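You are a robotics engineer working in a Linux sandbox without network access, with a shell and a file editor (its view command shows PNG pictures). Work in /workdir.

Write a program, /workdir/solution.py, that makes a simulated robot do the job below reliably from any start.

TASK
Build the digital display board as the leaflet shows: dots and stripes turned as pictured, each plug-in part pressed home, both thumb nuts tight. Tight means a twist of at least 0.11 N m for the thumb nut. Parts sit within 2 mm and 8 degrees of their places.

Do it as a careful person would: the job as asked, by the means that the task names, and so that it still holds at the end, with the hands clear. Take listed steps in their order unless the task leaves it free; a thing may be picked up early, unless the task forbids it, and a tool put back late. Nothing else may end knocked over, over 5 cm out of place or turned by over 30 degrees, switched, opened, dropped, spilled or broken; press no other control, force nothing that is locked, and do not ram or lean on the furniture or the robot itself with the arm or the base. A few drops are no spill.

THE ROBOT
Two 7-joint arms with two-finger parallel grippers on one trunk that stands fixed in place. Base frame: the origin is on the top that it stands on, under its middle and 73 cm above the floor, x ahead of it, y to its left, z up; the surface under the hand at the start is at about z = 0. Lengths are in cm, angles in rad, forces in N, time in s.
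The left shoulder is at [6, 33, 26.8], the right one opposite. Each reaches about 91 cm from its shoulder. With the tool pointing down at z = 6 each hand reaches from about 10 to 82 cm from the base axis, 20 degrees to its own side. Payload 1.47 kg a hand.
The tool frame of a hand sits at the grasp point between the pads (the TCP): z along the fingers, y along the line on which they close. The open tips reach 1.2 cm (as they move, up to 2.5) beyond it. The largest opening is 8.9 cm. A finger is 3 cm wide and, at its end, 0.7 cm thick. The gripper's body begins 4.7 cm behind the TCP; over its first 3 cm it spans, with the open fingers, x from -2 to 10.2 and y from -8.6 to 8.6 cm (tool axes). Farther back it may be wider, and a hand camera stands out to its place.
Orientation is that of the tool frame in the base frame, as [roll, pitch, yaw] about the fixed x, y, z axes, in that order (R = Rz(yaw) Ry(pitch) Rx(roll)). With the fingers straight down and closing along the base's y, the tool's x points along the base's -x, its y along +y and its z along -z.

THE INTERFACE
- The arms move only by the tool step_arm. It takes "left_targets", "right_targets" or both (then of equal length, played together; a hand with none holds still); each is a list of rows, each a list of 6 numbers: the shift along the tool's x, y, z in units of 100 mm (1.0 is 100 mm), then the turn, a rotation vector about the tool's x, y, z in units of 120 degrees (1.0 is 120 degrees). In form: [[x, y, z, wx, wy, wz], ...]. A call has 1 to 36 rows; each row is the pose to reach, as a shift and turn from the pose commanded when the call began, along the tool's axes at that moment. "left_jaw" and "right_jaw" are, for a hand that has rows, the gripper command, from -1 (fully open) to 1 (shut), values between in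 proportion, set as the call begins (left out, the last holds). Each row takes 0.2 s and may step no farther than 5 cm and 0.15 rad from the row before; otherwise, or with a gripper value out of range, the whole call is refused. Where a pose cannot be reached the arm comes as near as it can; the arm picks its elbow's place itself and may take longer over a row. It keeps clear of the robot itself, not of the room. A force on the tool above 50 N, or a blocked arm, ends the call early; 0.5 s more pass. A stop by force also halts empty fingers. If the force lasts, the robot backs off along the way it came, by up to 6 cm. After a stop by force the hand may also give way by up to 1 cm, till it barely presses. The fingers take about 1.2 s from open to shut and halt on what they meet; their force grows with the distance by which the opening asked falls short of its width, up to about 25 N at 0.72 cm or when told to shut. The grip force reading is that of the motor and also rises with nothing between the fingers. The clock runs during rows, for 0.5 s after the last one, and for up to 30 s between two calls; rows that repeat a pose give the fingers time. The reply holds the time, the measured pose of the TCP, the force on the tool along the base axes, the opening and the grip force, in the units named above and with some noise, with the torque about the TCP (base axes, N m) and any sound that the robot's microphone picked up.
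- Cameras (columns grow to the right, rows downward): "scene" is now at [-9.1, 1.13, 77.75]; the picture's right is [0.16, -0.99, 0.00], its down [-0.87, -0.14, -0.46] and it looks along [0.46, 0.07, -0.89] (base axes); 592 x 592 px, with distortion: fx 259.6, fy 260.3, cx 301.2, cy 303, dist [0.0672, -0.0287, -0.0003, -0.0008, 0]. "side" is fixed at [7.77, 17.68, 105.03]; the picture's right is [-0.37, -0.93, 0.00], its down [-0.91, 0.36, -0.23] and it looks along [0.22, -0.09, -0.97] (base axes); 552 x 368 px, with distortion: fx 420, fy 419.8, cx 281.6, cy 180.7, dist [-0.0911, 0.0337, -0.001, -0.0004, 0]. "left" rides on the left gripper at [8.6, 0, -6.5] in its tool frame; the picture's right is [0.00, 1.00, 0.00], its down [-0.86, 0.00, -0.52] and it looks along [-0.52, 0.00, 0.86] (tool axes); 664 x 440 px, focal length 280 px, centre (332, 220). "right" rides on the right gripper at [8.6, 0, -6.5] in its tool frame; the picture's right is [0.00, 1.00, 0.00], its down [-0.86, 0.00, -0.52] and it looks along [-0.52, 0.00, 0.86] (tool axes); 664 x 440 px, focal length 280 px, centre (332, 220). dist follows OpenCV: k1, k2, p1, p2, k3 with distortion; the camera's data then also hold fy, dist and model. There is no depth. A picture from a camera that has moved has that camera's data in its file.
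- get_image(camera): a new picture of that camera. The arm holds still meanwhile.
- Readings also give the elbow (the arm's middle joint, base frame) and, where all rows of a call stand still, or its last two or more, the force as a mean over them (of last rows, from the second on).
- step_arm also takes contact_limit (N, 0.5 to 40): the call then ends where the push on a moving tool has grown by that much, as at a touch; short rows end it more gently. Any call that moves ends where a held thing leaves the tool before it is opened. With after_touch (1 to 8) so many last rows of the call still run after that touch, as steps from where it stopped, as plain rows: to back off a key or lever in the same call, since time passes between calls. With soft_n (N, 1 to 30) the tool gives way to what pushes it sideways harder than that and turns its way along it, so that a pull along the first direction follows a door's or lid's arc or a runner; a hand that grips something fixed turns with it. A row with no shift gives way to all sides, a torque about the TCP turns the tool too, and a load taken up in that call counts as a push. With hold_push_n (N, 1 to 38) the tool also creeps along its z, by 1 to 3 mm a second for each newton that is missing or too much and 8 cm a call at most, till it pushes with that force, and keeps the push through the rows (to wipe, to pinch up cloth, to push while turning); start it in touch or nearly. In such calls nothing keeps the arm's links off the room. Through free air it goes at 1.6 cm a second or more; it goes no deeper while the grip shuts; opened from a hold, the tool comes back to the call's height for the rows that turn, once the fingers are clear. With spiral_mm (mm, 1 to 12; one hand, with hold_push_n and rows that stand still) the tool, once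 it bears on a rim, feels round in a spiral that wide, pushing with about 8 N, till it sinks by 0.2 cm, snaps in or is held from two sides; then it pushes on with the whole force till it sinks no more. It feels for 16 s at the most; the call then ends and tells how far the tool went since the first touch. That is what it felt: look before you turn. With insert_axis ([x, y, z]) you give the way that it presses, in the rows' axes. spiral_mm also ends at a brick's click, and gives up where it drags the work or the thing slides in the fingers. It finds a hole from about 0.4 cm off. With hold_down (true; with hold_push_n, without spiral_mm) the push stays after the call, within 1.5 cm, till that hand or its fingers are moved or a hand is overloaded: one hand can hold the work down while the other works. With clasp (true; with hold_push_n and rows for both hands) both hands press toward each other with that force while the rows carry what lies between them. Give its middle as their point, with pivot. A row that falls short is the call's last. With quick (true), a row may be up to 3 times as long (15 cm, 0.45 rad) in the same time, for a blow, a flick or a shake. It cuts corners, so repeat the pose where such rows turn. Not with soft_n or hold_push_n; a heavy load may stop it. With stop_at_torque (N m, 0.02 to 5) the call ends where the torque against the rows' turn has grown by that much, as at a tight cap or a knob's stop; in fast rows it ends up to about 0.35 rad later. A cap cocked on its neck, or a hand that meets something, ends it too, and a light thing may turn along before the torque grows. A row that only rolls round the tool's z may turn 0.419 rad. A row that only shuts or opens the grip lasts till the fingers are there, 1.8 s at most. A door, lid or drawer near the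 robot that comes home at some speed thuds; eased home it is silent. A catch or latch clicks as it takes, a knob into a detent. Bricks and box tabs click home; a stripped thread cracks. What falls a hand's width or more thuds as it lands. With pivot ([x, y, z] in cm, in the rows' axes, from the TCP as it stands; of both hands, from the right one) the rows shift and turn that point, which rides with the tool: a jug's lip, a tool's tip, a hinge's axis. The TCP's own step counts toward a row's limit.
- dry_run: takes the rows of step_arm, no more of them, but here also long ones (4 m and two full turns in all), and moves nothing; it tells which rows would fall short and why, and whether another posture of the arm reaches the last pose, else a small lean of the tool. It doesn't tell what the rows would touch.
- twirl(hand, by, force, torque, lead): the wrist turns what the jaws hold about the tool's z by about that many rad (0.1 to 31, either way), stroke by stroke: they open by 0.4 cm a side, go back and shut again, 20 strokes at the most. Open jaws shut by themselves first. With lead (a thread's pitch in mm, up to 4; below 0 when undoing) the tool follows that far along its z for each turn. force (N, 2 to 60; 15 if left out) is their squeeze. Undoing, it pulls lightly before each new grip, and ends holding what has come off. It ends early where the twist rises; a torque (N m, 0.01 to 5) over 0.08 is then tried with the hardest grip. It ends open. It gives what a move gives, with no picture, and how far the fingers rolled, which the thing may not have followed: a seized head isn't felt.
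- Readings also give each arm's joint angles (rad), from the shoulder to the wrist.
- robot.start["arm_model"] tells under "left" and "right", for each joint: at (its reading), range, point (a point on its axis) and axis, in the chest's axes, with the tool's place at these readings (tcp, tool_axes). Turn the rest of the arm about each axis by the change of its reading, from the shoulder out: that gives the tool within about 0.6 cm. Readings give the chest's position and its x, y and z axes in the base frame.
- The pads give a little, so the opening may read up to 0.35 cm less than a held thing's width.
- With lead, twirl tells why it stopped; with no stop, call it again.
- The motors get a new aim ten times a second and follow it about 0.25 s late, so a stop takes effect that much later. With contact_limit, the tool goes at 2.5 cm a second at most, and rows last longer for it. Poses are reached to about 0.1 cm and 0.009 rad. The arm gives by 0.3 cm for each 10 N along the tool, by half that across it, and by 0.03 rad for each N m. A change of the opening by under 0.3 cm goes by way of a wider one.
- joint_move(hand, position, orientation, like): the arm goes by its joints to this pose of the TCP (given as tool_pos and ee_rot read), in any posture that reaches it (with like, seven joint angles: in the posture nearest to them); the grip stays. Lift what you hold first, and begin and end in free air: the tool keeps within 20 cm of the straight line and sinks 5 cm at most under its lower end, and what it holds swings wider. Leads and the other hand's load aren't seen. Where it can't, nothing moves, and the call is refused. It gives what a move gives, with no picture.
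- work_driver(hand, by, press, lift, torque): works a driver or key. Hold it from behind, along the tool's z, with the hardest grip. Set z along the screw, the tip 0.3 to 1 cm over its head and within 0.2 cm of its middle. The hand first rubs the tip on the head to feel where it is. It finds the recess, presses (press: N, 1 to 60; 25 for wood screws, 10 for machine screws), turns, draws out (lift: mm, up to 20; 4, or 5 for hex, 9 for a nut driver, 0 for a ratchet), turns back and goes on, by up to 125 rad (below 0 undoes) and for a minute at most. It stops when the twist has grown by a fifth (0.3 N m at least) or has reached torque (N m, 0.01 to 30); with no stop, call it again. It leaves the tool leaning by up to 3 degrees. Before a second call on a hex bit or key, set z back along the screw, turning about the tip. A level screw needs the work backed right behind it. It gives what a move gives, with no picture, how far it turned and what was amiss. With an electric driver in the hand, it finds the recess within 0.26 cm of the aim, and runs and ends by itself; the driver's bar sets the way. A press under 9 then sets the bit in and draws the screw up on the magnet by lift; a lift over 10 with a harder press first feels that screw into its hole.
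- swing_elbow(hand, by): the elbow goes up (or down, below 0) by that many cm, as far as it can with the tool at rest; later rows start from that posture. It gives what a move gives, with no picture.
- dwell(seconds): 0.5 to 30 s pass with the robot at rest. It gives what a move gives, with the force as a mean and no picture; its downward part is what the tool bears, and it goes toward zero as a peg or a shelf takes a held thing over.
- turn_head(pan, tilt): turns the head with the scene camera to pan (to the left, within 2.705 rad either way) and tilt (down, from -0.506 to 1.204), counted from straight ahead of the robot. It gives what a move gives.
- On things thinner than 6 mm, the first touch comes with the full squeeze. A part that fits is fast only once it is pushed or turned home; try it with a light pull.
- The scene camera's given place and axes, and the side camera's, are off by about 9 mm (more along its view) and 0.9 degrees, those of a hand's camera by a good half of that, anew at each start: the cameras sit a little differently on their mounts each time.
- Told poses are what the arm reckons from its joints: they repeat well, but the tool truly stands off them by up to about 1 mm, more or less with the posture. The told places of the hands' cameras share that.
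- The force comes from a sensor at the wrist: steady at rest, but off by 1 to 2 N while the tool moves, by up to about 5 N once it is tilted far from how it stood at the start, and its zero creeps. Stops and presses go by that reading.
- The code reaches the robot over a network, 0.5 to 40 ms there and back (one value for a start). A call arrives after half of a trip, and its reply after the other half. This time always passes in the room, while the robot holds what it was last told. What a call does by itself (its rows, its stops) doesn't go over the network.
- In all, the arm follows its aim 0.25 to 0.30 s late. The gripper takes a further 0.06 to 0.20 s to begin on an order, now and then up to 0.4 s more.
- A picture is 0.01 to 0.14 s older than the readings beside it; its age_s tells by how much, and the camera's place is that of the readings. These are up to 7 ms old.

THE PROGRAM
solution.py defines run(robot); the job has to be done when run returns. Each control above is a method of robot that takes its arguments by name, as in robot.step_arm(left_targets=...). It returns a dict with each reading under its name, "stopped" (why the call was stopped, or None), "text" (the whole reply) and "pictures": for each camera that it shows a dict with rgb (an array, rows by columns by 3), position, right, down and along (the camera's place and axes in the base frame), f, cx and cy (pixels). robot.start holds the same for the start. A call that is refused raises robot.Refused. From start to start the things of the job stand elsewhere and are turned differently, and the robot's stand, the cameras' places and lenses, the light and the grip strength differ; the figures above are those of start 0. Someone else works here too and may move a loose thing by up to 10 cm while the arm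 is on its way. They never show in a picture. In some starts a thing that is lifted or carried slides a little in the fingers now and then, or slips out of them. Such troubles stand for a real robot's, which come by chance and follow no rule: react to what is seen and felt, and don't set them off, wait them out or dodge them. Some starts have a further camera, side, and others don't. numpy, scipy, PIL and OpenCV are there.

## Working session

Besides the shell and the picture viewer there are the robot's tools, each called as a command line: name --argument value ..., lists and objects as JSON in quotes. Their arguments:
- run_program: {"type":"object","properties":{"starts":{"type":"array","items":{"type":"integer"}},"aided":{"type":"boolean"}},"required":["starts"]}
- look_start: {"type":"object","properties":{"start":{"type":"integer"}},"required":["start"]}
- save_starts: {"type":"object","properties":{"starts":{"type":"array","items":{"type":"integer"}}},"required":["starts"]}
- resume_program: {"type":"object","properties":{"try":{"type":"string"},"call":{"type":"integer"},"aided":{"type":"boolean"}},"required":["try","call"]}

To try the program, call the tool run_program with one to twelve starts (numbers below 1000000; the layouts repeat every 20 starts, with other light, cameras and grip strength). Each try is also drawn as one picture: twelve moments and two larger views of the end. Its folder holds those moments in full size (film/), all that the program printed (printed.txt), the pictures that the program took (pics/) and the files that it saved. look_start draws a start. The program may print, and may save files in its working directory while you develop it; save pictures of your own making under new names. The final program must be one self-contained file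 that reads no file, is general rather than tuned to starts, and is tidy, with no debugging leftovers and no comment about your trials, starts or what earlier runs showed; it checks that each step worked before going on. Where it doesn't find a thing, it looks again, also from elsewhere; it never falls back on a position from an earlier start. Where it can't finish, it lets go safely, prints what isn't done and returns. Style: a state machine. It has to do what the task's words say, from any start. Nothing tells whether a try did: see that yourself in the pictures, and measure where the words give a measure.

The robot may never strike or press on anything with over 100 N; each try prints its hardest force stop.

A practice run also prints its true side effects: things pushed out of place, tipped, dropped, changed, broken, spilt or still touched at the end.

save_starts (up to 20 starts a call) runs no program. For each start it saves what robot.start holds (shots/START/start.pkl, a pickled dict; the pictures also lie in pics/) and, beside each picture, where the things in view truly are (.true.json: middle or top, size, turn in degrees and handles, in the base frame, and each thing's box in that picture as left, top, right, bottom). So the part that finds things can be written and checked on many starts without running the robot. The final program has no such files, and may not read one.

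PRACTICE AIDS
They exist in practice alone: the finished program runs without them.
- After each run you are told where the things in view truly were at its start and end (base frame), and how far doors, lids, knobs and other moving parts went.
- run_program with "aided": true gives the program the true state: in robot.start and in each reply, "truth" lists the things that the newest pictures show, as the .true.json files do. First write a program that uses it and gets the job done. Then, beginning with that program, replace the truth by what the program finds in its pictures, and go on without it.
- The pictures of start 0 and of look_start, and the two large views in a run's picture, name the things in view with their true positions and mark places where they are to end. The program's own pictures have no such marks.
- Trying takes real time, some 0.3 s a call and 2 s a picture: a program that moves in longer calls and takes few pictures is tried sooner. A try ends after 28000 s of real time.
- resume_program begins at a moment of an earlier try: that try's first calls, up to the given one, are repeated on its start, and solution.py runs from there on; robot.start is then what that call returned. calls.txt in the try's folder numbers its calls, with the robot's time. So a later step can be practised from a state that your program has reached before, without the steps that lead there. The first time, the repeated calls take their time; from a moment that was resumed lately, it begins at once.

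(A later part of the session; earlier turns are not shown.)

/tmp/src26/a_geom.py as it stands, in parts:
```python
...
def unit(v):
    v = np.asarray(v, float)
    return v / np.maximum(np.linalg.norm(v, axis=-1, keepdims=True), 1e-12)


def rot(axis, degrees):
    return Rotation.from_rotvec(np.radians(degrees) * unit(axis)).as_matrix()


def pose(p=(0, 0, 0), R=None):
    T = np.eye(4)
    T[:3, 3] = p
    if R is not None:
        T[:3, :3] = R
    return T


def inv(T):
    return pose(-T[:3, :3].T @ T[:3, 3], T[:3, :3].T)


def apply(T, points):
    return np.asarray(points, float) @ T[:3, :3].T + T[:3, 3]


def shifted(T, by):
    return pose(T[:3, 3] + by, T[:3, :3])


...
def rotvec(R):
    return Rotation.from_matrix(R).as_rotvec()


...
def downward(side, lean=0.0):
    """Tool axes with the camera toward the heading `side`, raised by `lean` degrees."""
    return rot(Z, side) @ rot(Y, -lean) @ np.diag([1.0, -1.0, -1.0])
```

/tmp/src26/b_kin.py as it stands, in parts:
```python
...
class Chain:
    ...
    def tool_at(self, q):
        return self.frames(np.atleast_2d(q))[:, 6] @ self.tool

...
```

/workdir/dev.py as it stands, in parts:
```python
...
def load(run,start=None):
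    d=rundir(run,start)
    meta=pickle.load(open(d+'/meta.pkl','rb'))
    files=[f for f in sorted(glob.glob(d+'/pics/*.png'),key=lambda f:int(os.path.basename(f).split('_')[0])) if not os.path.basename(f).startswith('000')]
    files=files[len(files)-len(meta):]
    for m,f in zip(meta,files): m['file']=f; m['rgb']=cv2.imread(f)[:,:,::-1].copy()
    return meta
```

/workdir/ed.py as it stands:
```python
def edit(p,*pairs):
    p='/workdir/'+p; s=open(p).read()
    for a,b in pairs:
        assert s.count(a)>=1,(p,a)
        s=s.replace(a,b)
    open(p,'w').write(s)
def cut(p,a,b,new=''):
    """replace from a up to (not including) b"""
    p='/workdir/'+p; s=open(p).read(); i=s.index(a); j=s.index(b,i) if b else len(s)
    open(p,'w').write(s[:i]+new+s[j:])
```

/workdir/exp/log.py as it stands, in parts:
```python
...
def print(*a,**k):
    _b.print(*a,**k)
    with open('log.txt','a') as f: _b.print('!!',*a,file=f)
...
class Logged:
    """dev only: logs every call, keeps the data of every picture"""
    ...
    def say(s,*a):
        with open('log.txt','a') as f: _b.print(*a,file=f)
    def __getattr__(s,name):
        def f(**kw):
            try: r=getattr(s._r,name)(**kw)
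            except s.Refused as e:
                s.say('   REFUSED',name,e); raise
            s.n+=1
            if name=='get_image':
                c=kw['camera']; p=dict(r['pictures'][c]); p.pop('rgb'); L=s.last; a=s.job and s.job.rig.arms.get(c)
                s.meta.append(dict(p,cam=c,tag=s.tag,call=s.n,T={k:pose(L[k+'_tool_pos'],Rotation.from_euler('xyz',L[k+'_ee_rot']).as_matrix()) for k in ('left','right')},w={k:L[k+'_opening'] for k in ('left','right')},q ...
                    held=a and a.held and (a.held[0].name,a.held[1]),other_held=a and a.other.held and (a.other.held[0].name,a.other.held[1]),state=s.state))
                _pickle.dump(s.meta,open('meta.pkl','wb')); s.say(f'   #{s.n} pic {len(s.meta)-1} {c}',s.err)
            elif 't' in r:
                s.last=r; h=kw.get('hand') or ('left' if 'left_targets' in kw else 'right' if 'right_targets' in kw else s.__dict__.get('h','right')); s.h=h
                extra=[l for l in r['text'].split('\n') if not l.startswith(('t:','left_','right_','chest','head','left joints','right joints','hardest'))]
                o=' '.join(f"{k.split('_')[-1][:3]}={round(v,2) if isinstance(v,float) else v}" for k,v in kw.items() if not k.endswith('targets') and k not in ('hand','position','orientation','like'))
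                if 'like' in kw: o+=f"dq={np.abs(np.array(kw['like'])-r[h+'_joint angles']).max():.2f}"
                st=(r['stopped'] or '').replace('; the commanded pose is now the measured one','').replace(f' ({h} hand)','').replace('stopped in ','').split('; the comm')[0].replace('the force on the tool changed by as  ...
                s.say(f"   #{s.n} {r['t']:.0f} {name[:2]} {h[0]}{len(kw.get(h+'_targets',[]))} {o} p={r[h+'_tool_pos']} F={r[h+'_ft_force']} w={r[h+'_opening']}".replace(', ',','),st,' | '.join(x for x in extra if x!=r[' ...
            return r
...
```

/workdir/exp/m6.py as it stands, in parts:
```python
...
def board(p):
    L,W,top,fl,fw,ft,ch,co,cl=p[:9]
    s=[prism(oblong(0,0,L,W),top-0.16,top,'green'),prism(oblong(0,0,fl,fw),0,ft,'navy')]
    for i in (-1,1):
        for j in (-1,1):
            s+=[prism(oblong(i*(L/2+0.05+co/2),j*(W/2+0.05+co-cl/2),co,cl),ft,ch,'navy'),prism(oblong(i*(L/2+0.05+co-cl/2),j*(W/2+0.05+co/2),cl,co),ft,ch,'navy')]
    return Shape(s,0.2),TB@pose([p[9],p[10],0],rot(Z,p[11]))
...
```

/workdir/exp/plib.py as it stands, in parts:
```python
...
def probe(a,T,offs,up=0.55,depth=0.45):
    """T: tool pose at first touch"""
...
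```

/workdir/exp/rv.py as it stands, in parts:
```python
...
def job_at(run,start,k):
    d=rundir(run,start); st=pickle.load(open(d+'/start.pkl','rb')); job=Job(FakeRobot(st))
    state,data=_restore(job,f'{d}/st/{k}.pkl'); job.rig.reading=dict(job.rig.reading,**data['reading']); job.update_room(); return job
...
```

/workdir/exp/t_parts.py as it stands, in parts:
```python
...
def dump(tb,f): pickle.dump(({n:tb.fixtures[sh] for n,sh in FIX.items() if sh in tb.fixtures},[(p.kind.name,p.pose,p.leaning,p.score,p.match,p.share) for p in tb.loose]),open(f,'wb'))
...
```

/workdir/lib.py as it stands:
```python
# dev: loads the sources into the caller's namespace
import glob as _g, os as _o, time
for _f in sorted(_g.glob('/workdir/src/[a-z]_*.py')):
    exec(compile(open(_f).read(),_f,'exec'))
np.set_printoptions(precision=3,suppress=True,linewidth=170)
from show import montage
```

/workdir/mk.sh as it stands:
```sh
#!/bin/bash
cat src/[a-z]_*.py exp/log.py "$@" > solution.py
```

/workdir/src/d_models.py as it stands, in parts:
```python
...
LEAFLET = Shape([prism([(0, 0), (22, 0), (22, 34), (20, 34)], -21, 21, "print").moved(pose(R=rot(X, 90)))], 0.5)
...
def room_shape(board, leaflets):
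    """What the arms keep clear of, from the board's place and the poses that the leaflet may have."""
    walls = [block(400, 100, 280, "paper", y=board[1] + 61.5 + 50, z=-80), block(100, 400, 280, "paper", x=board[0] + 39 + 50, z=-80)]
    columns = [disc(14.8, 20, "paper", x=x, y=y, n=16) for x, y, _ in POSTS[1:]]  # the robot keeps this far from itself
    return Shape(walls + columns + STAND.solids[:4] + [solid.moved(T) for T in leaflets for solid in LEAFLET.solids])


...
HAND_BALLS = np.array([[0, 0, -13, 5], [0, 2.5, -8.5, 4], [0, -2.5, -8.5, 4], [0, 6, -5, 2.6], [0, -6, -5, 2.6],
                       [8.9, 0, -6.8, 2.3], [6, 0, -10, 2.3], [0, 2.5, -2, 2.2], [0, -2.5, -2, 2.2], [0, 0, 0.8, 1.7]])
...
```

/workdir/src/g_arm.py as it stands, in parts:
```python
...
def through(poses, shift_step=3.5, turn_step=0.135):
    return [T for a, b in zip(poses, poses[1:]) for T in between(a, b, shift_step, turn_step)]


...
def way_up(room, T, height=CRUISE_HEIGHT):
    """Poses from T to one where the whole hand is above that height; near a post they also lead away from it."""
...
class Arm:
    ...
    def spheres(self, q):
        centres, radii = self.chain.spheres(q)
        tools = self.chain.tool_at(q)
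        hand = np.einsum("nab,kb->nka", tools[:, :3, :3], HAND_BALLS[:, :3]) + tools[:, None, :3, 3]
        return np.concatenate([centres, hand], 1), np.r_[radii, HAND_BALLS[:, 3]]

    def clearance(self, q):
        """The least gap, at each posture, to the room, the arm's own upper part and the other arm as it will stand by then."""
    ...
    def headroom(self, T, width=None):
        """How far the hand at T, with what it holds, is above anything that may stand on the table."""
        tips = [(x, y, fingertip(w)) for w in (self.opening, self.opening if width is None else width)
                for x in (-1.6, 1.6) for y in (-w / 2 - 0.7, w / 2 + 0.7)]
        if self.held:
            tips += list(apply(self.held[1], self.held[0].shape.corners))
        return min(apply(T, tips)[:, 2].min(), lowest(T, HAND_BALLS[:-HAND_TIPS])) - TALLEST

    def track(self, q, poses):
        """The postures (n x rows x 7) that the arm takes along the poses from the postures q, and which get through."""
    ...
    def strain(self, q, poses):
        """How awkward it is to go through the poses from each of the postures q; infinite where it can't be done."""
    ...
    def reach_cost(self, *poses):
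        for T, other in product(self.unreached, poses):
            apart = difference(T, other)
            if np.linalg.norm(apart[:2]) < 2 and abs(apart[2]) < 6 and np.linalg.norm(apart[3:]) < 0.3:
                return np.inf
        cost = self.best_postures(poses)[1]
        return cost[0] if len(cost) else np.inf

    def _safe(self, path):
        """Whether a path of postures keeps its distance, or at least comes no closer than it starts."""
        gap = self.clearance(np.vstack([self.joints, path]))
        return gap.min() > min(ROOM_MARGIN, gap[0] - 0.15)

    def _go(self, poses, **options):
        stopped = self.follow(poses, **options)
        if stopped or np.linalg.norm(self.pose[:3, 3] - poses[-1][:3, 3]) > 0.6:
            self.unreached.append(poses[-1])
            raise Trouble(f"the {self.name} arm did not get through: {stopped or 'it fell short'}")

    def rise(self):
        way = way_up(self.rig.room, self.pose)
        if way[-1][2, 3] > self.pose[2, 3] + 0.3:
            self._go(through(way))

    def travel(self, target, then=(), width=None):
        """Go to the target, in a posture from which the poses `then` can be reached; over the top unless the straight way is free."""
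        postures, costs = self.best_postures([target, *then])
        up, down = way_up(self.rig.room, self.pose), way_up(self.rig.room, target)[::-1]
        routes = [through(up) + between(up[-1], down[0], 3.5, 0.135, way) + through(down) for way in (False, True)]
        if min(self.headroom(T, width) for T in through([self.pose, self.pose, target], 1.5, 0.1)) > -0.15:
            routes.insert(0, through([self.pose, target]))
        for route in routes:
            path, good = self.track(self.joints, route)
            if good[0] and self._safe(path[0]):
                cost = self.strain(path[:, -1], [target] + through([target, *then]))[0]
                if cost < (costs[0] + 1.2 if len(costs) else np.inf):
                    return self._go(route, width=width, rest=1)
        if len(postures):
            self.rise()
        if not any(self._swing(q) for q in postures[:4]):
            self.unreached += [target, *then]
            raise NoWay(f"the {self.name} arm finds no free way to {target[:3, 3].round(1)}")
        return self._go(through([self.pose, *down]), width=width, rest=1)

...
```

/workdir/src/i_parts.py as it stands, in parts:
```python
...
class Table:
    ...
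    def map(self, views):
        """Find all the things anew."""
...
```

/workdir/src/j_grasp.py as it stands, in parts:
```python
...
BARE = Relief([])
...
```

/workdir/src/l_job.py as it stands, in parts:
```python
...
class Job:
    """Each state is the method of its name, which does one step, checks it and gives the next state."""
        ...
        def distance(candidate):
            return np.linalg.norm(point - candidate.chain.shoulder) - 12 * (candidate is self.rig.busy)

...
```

```bash
cd /workdir && cat > /tmp/t.py <<'E'
import sys; sys.path.insert(0,'/workdir/exp')
from rv import *
job=job_at(29,63,44); a=job.rig.arms['left']
print(a.joints,job.table.board[:3,3],job.table.fixtures.get(LEAFLET))
c,r=a.spheres(a.joints); print(np.c_[c[0],r,job.rig.room.distance(c[0])-r].round(1)[:24])
for k in (43,49):
    job=job_at(29,63,k); a=job.rig.arms['left']; print(k,a.joints,job.rig.reading['left_elbow'],a.clearance(a.joints), job.rig.arms['right'].pose[:3,3])
for s,k in ((74,176),(73,160)):
    job=job_at(29,s,k); a=job.rig.arms['right']; c,r=a.spheres(a.joints); print(a.joints,(np.linalg.norm(c[0][:,:2]-[6,-33],axis=1)-r).round(1)[-16:],c[0][-16:,2].round(1))
E
./py /tmp/t.py; sed -n 296,312p runs/029_start63/log.txt | cut -c1-230
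```

```text
[ 1.232 -0.794  0.269  3.028  0.257  0.902  2.812] [33.002 -7.803  0.   ] [[  0.998   0.067   0.     51.578]
 [ -0.067   0.998   0.    -10.961]
 [  0.      0.      1.      0.   ]
 [  0.      0.      0.      1.   ]]
[[11.6 35.  26.8  6.   0.8]
 [ 0.3 31.  26.8  6.   0.8]
 [ 7.6 40.4 33.1  6.   7.1]
 [ 0.1 37.7 33.1  6.   7.1]
 [ 1.7 45.1 39.4  6.   2.6]
 [ 1.8 49.4 51.5  6.  -1.7]
 [-4.  48.5 50.3  6.  -0.8]
 [ 5.2 49.8 52.2  5.  -1.1]
 [-7.4 47.9 49.7  5.   0.8]
 [ 3.8 43.3 56.7  5.   5.4]
 [-6.  41.9 54.8  5.   6.8]
 [ 2.7 36.9 51.2  5.  11.8]
 [-1.2 36.3 50.5  5.  12.4]
 [ 2.6 30.6 45.9  5.  18.1]
 [ 7.3 25.5 40.9  5.  15.9]
 [ 1.6 23.7 41.   5.  16. ]
 [10.3 19.4 35.6  5.  10.6]
 [ 2.6 17.  35.7  5.  10.2]
 [ 8.7 11.  35.7  5.  10.3]
 [ 8.7 11.  29.2  4.5 10. ]
 [ 8.7 10.9 24.   5.   8.3]
 [11.1 10.8 19.5  4.   4.8]
 [ 6.1 10.9 19.5  4.   4.8]
 [14.6 10.7 15.9  2.6  5.5]]
43 [ 1.239 -0.667  0.29   3.087  0.271  0.717  2.834] [-0.01, 45.9, 52.91] [1.446] [ 29.97 -42.    25.94]
49 [ 0.654 -0.834  0.209  3.096  0.199  0.873 -3.002] [-9.1, 43.21, 50.3] [0.993] [ 29.97 -42.01  25.94]
[ 0.283 -0.572  1.059  2.873  0.169  1.342  2.569] [14.1 11.5 17.6 15.7 21.7 17.8 14.  11.1 13.4  9.2 15.3  7.8 11.1  8.6 11.7  9. ] [36.3 38.7 29.7 32.7 26.7 22.2 18.4 15.2 15.2 12.8 12.8 20.4 20.6 10.7 10.7  8.7]
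[-2.173 -0.382  1.281  2.772  0.115  1.398  2.747] [17.  15.4 20.5 19.4 24.3 19.8 15.3 12.2 13.8 10.6 14.8  8.4 12.2  9.  11.2  8.4] [35.8 37.6 28.4 30.9 24.1 20.2 16.9 14.2 14.2 12.1 12.  20.2 19.9 10.2 10.2  8.5]
   #220 387 st l2  p=[20.5,18.01,9.59] F=[0.3,0.0,0.6] w=8.84 row 2: the arm was blocked (forearm on something outside) the left forearm leant on something, up to 78 N | stops so far: 2
!! short chip: the left arm did not get through: stopped in row 2 (left hand): the arm was blocked (forearm on something outside); the commanded pose is now the measured one
[49] call 220 RECOVER short chip 
   #221 388 st l1  p=[20.51,17.95,10.75] F=[0.5,0.2,0.5] w=8.84 row 1: the arm was blocked (forearm on something outside) the left forearm leant on something, up to 25 N | stops so far: 3
!! short chip: the left arm did not get through: stopped in row 1 (left hand): the arm was blocked (forearm on something outside); the commanded pose is now the measured one
[50] call 221 RECOVER short chip 
[51] call 221 CHOOSE short chip 
[52] call 221 INSPECT short chip 
   #222 396 jo l0 dq=0.03 p=[17.81,11.14,11.03] F=[0.1,0.3,0.7] w=8.84  the left forearm leant on something, up to 17 N | stops so far: 3
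   #223 397 st l4 jaw=-1.0 p=[17.78,11.13,6.17] F=[0.2,0.1,0.8] w=8.84  stops so far: 3
   #224 pic 54 left e=[ 0.02 -0.06  0.07] [ 2 -4  2]
   #225 399 st l4  p=[8.75,11.29,6.1] F=[0.0,0.1,0.6] w=8.84  stops so far: 3
   #226 pic 55 left e=[-0.01  0.1   0.  ] [-2  2  2]
  . review short chip -> short chip [13.23 16.84  0.77] up 1.00 yaw -46 m 5.8 s 0.71 l 0 moved [-0.03 -0.02  0.  ]
[53] call 226 PLAN short chip 
[54] call 226 PICK short chip left cost 4.6 w 2.0 gap 0.45 44/0/0 > 0/0/0 seats=True at [13.2 16.8 -0. ]
   #227 401 st l2  p=[8.74,11.27,11.01] F=[-0.3,0.0,0.7] w=8.84  stops so far: 3
```

View /workdir/runs/029_start63/film.png

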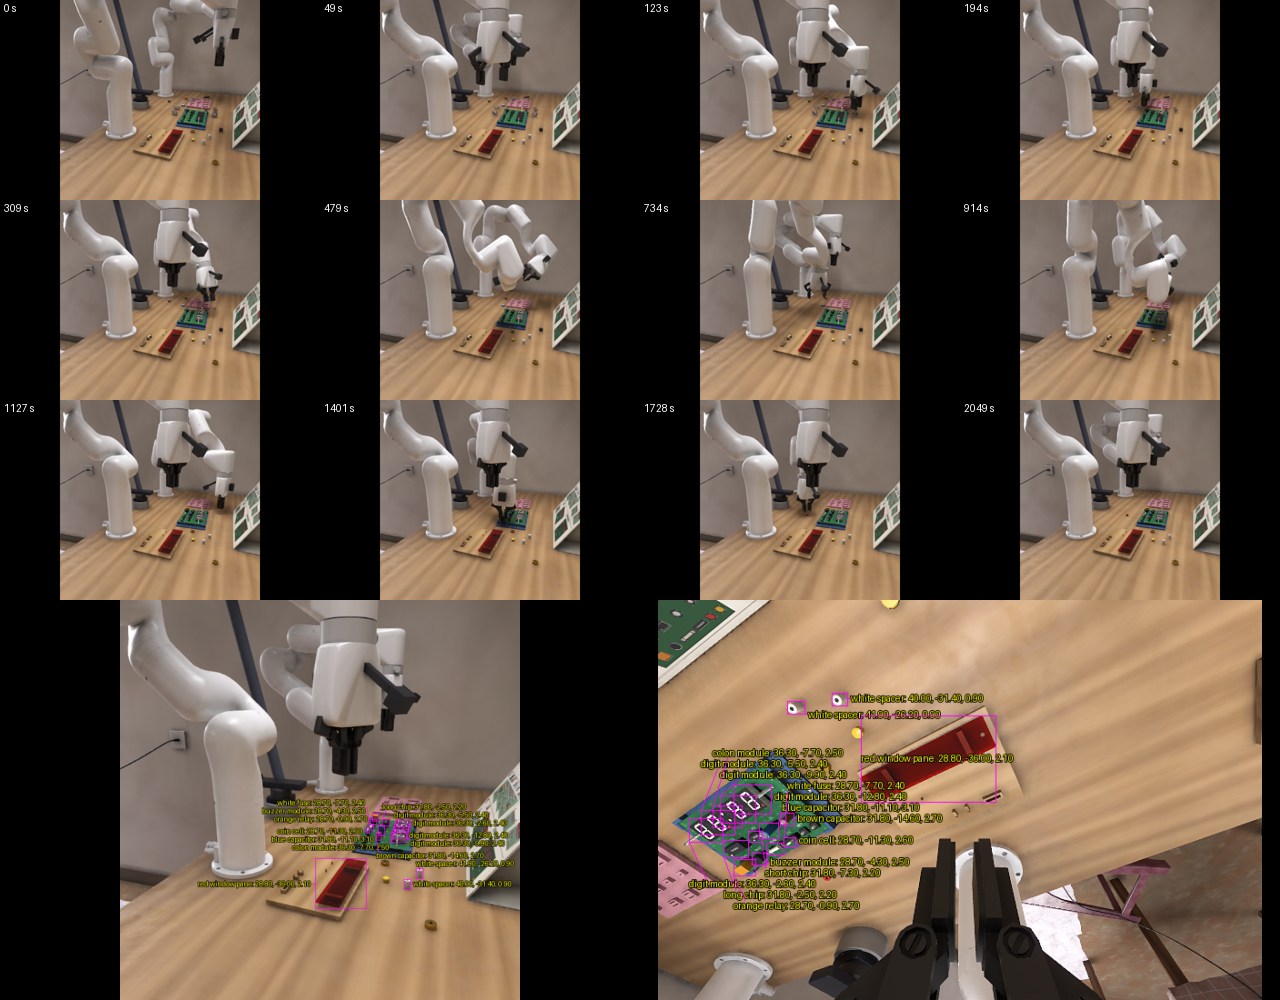

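```bash
cd /workdir && cat > /tmp/e.py <<'E'
from ed import *
edit('src/g_arm.py',('''        way = way_up(self.rig.room, self.pose)
        if way[-1][2, 3] > self.pose[2, 3] + 0.3:
            self._go(through(way))
''','''        """Take the hand up above everything; on a slant where the elbow would else come near a wall."""
        way = way_up(self.rig.room, self.pose)
        if way[-1][2, 3] < self.pose[2, 3] + 0.3:
            return
        clear = shifted(self.pose, max(0.0, -self.headroom(self.pose)) * Z)
        slants = [[self.pose, clear, shifted(way[-1], rot(Z, turn) @ (far * X))] for far in (4, 8, 14) for turn in range(0, 360, 45)]
        for route in map(through, [way, *slants]):
            path, good = self.track(self.joints, route)
            if good[0] and self._safe(path[0]):
                return self._go(route)
        self._go(through(way, 0.5), contact_limit=10)
'''),
('''                cost = self.strain(path[:, -1], [target] + through([target, *then]))[0]
''','''                cost = self.strain(path[:, -1], [target] + through([target, *then, *way_up(self.rig.room, [target, *then][-1])[1:]]))[0]
'''),
("abs(apart[2]) < 6 and","abs(apart[2]) < 10 and"))
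edit('exp/log.py',("s.say('   REFUSED',name,e); raise","s.say('   REFUSED',name,e,*([s.last[kw['hand']+'_joint angles'],np.round(kw['like'],2).tolist(),np.round(kw['position'],1).tolist()] if 'like' in kw else [])); raise"))
E
./py /tmp/e.py
cat > exp/probe.py <<'E'
def run(robot):
    rb=Logged(robot); rb.state=0; job=Job(rb); rig=job.rig; a=rig.arms['right']; rig.busy=a
    rig.room=room_shape(np.array([33,2.,0]),[pose([50,0,0])]); rig.relief=BARE; out=[]
    c=np.array([6,-33,0.])
    for az in (-75,-40,0,40,75):
        u=rot(Z,az)@X
        for side in range(0,360,45):
            try: a.travel(pose(c+27*u+13*Z,downward(az+side)),width=2.7)
            except Trouble as e: continue
            a.aim=a.pose
            for lean in (0,30,55,-25):
                for z in (2.5,7):
                    R=downward(az+side,lean); radii=np.r_[27,24,np.arange(22,5.4,-0.5)]
                    P=[pose(c+r*u+z*Z,R) for r in radii]; rows=[]
                    for T in P:
                        st=inv(a.aim)@T; rows.append([float(v) for v in np.r_[st[:3,3]/10,rotvec(st[:3,:3])/np.radians(120)]])
                    r=robot.dry_run(right_targets=rows); out.append((az,side,lean,z,P,a.joints,r['text']))
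    _pickle.dump(out,open('probe.pkl','wb')); print(out[0][-1]); print(out[13][-1])
E
./mk.sh exp/probe.py
```

```text
(no output)
```

run_program --starts '[0]' --aided true

```text
start 0: the program ran to its end; ended at 144 s after 366 calls; force stops 0; side effects: none; picture: runs/030_start0/film.png
truly, at the start (base frame, cm): coin cell middle [29.8, -28.6, 2.0], turned -90.0 degrees; red window pane middle [38.8, -23.3, 2.1], turned -90.0 degrees; digit module middle [40.1, 38.7, 0.7], turned 132.0 degrees; digit module middle [30.6, 32.3, 1.8], turned 131.0 degrees; digit module middle [31.3, 44.1, 0.7], turned 129.0 degrees; digit module middle [22.3, 16.5, 0.7], turned 103.0 degrees; colon module middle [46.2, 40.4, 0.7], turned 153.0 degrees; long chip middle [19.3, 21.4, 0.5], turned -153.0 degrees; short chip middle [44.6, 12.4, 0.5], turned 86.0 degrees; blue capacitor middle [25.1, 36.6, 0.7], turned -178.0 degrees; brown capacitor middle [23.9, 9.3, 0.5], turned 118.0 degrees; orange relay middle [31.7, 37.8, 1.0], turned 57.0 degrees; buzzer module middle [45.2, 5.3, 0.8], turned -37.0 degrees; white fuse middle [29.7, -23.7, 2.0], turned -90.0 degrees; red button cap middle [45.7, -14.6, 0.5], turned 132.0 degrees; yellow button cap middle [58.3, -21.4, 0.5], turned 74.0 degrees
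truly, at the end (base frame, cm): white spacer middle [11.2, -3.2, 0.9], turned -91.0 degrees; red window pane middle [38.8, -23.3, 2.1], turned -90.0 degrees; digit module middle [40.1, 38.7, 0.7], turned 132.0 degrees; digit module middle [30.6, 32.3, 1.8], turned 131.0 degrees; digit module middle [31.3, 44.1, 0.7], turned 129.0 degrees; digit module middle [22.3, 16.5, 0.7], turned 103.0 degrees; colon module middle [46.2, 40.4, 0.7], turned 153.0 degrees; long chip middle [19.3, 21.4, 0.5], turned -153.0 degrees; short chip middle [44.6, 12.4, 0.5], turned 86.0 degrees; blue capacitor middle [25.1, 36.6, 0.7], turned -178.0 degrees; brown capacitor middle [23.9, 9.3, 0.5], turned 118.0 degrees; orange relay middle [31.7, 37.8, 1.0], turned 57.0 degrees; buzzer module middle [45.2, 5.3, 0.8], turned -37.0 degrees; white fuse middle [29.7, -23.7, 2.0], turned -90.0 degrees; red button cap middle [45.7, -14.6, 0.5], turned 132.0 degrees; yellow button cap middle [58.3, -21.4, 0.5], turned 74.0 degrees
right hand would fall short: row 12, 13, 14, 15, 16, 17, 18, 19, 20, 21, 22, 23, 24, 25, 26, 27, 28, 29, 30, 31, 32, 33, 34, 35, 36 (row 12: the arm would meet the robot's body; short by 0.5 cm and 0.0 rad; no clear posture reaches the last pose from here)
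right hand would fall short: row 2, 3, 4, 5, 6, 7, 8, 9, 10, 11, 12, 13, 14, 15, 16, 17, 18, 19, 20, 21, 22, 23, 24, 25, 26, 27, 28, 29, 30, 31, 32, 33, 34, 35, 36 (row 2: the arm would meet the robot's body; short by 1.8 cm and 0.0 rad; no clear posture reaches the last pose from here)
```

```bash
cd /workdir && cat > exp/t_probe.py <<'E'
from rv import *
import re
D=pickle.load(open('runs/030_start0/probe.pkl','rb')); job=job_at(29,74,176); a=job.rig.arms['right']
rows=[]
for az,side,lean,z,P,q,text in D:
    m=re.search(r'\(row (\d+): ([^;]*); short by ([\d.]+)',text)
    if not m: continue
    k=int(m[1])-1
    if 'body' not in m[2] or k<2: continue
    T=P[k].copy(); u=unit((P[0]-P[-1])[:3,3]); T[:3,3]+=u*min(float(m[3]),.5)
    path,good=a.track(q,through([a.chain.tool_at(q)[0],P[0],T]))
    c,r=a.spheres(path[:,-1]); c=c[0]; d=np.linalg.norm(c[:,:2]-[6,-33],axis=1)-r
    n=len(HAND_BALLS); hb=apply(T,HAND_BALLS[:,:3]); dh=np.linalg.norm(hb[:,:2]-[6,-33],axis=1)-HAND_BALLS[:,3]; j=dh.argmin()
    rows.append((az,side,lean,z,j,dh[j],hb[j,2],a.clearance(path[:,-1])[0],good[0],T,path[0,-1]))
if __name__=='__main__':
  print(len(D),len(rows))
  for j in range(10):
    r=[x for x in rows if x[4]==j]
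    if r: print(j,HAND_BALLS[j],' '.join(f"{x[5]:.1f}@{x[6]:.0f}({x[7]:.1f})" for x in sorted(r,key=lambda x:x[6])))
E
./py exp/t_probe.py
```

```text
320 204
0 [  0.   0. -13.   5.] 11.0@14(4.3) 11.0@14(4.2) 11.0@14(4.3) 11.0@14(0.8) 11.0@14(2.0) 14.0@14(0.3) 14.0@14(-0.4) 14.0@14(-2.4) 14.0@14(0.4) 11.8@14(1.2) 11.8@14(0.8) 11.8@14(1.1) 11.8@14(-0.1) 11.8@14(1.2) 13.0@16(2.2) 13.0@16(2.2) 13.0@16(2.2) 13.0@16(2.2) 13.0@16(2.2)
3 [ 0.   6.  -5.   2.6] 5.9@5(8.8) 6.4@5(-0.3) 6.8@5(0.3) 5.5@5(1.0) 5.3@7(-0.0) 6.3@7(0.1) 6.3@7(0.2) 5.8@7(0.7) 5.7@7(0.4) 5.9@7(1.7) 5.7@7(1.3) 7.4@7(1.7) 6.5@7(2.6) 7.4@7(1.3) 6.2@7(0.1) 5.7@7(0.6) 6.3@7(2.3) 7.0@7(1.6) 11.7@7(2.3) 9.4@8(2.2) 9.4@8(2.2) 11.8@8(2.2) 9.9@8(2.5) 11.7@8(2.2) 9.3@8(2.2) 9.4@8(2.2) 11.8@8(2.2) 11.7@8(2.2) 5.5@10(-1.0) 6.3@10(-0.4) 5.9@10(-0.7) 5.0@10(-1.6) 18.8@10(-2.1) 4.8@11(0.8) 5.3@11(0.2) 5.2@11(-0.1) 4.4@11(0.7) 4.4@11(0.8) 4.6@12(1.6) 6.6@12(0.4) 5.2@12(1.9) 7.4@12(0.8) 5.2@12(1.7) 7.9@12(1.1) 5.0@12(1.2) 4.2@12(1.7) 6.6@12(0.4) 7.4@12(0.9)
4 [ 0.  -6.  -5.   2.6] 4.9@5(-1.7) 5.5@5(-1.1) 6.4@5(8.6) 6.4@5(5.9) 5.9@5(-0.6) 4.8@7(0.1) 5.7@7(-0.1) 6.3@7(0.1) 6.3@7(0.4) 5.3@7(0.4) 6.6@7(1.8) 6.3@7(2.0) 5.7@7(2.7) 6.6@7(2.3) 7.0@7(1.9) 6.5@7(1.1) 6.2@7(0.2) 7.0@7(1.8) 11.8@7(2.2) 11.8@8(2.2) 9.3@8(1.3) 9.4@8(2.2) 11.7@8(2.3) 9.4@8(2.2) 9.4@8(2.2) 11.8@8(0.8) 9.4@8(1.4) 11.7@8(2.2) 4.7@10(-1.9) 5.1@10(-1.5) 5.9@10(2.5) 6.3@10(-0.4) 5.5@10(-1.0) 4.8@11(0.9) 5.2@11(0.1) 5.3@11(0.4) 5.1@11(0.3) 4.4@11(0.5) 6.6@12(0.0) 5.0@12(1.8) 5.2@12(1.8) 7.9@12(1.1) 5.2@12(1.7) 7.4@12(0.8) 4.6@12(1.4) 6.6@12(0.2) 4.2@12(1.3) 7.4@12(0.8)
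5 [ 8.9  0.  -6.8  2.3] 9.2@5(-3.0) 9.2@5(-0.3) 9.3@5(0.8) 9.2@5(1.5) 9.2@5(-3.0) 10.9@9(-0.3) 6.7@9(-1.6) 11.9@9(3.7) 11.0@9(1.6) 11.9@9(3.2) 11.0@9(2.2) 12.3@9(0.8) 10.9@9(2.2) 6.8@9(2.2) 11.9@9(4.0) 10.9@9(-0.1) 6.8@9(-1.5) 11.9@9(3.7) 6.2@13(-0.4) 5.4@13(7.7) 5.7@13(-1.0) 6.2@13(9.3) 5.9@13(9.8) 6.2@13(-0.4) 6.2@13(-0.3) 5.8@13(9.8) 6.6@13(0.0) 5.4@13(9.6) 6.2@13(-0.4) 4.8@13(1.8) 5.8@13(-0.9) 6.1@13(-0.5) 5.8@13(-0.9) 6.3@14(0.1) 6.8@14(1.2) 6.8@14(1.8) 6.3@14(2.0) 5.8@14(0.3) 6.1@17(-0.5) 5.3@17(-1.3) 6.1@17(-0.5) 6.2@17(-0.4) 5.2@17(9.7) 6.5@17(-0.1) 6.7@17(0.1) 4.9@17(9.7) 7.2@17(0.6) 5.2@17(9.5) 6.2@17(-0.4) 5.3@17(-0.6) 6.1@17(-0.5) 6.2@17(-0.4) 6.1@17(-0.5)
7 [ 0.   2.5 -2.   2.2] 7.2@4(9.1) 8.1@4(9.4) 8.6@4(2.0) 8.0@4(5.4) 7.9@8(9.0) 8.6@8(9.2) 9.5@8(2.8) 9.1@8(2.3)
8 [ 0.  -2.5 -2.   2.2] 7.2@4(0.6) 8.0@4(9.0) 8.6@4(8.6) 8.1@4(4.1) 7.2@4(3.7) 8.1@8(1.6) 9.1@8(9.3) 9.5@8(8.9) 9.0@8(8.5) 8.0@8(4.4)
9 [0.  0.  0.8 1.7] 6.5@2(1.8) 7.3@2(1.6) 7.5@2(1.4) 7.5@2(1.0) 6.5@2(2.0) 6.6@2(0.0) 7.1@2(9.8) 7.5@2(9.6) 7.1@2(9.4) 7.5@6(0.8) 8.5@6(1.9) 8.5@6(1.9) 8.5@6(1.9) 7.5@6(0.8) 7.6@7(1.0) 8.6@7(9.7) 8.6@7(9.8) 8.6@7(9.3)
```

```bash
cd /workdir; wc -l src/*.py; cat mk.sh; cat lg.sh; ls runs | tail -20
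```

```text
    72 src/a_geom.py
    88 src/b_kin.py
   139 src/c_solid.py
   258 src/d_models.py
   246 src/e_view.py
   185 src/f_fit.py
   347 src/g_arm.py
    73 src/h_scene.py
   384 src/i_parts.py
   328 src/j_grasp.py
   169 src/k_hand.py
   500 src/l_job.py
  2789 total
#!/bin/bash
cat src/[a-z]_*.py exp/log.py "$@" > solution.py
#!/bin/bash
# lg.sh RUN START FROM_STATE TO_STATE : part of a log
f=$(printf 'runs/%03d_start%s/log.txt' $1 $2)
sed -n "/^\[$3\] /,/^\[$4\] /p" $f | cut -c1-${5:-190}
026_start48
026_start51
026_start52
026_start57
026_start59
027_start57
028_start57
029_start62
029_start63
029_start64
029_start65
029_start66
029_start69
029_start70
029_start73
029_start74
029_start75
029_start77
029_start79
030_start0
```

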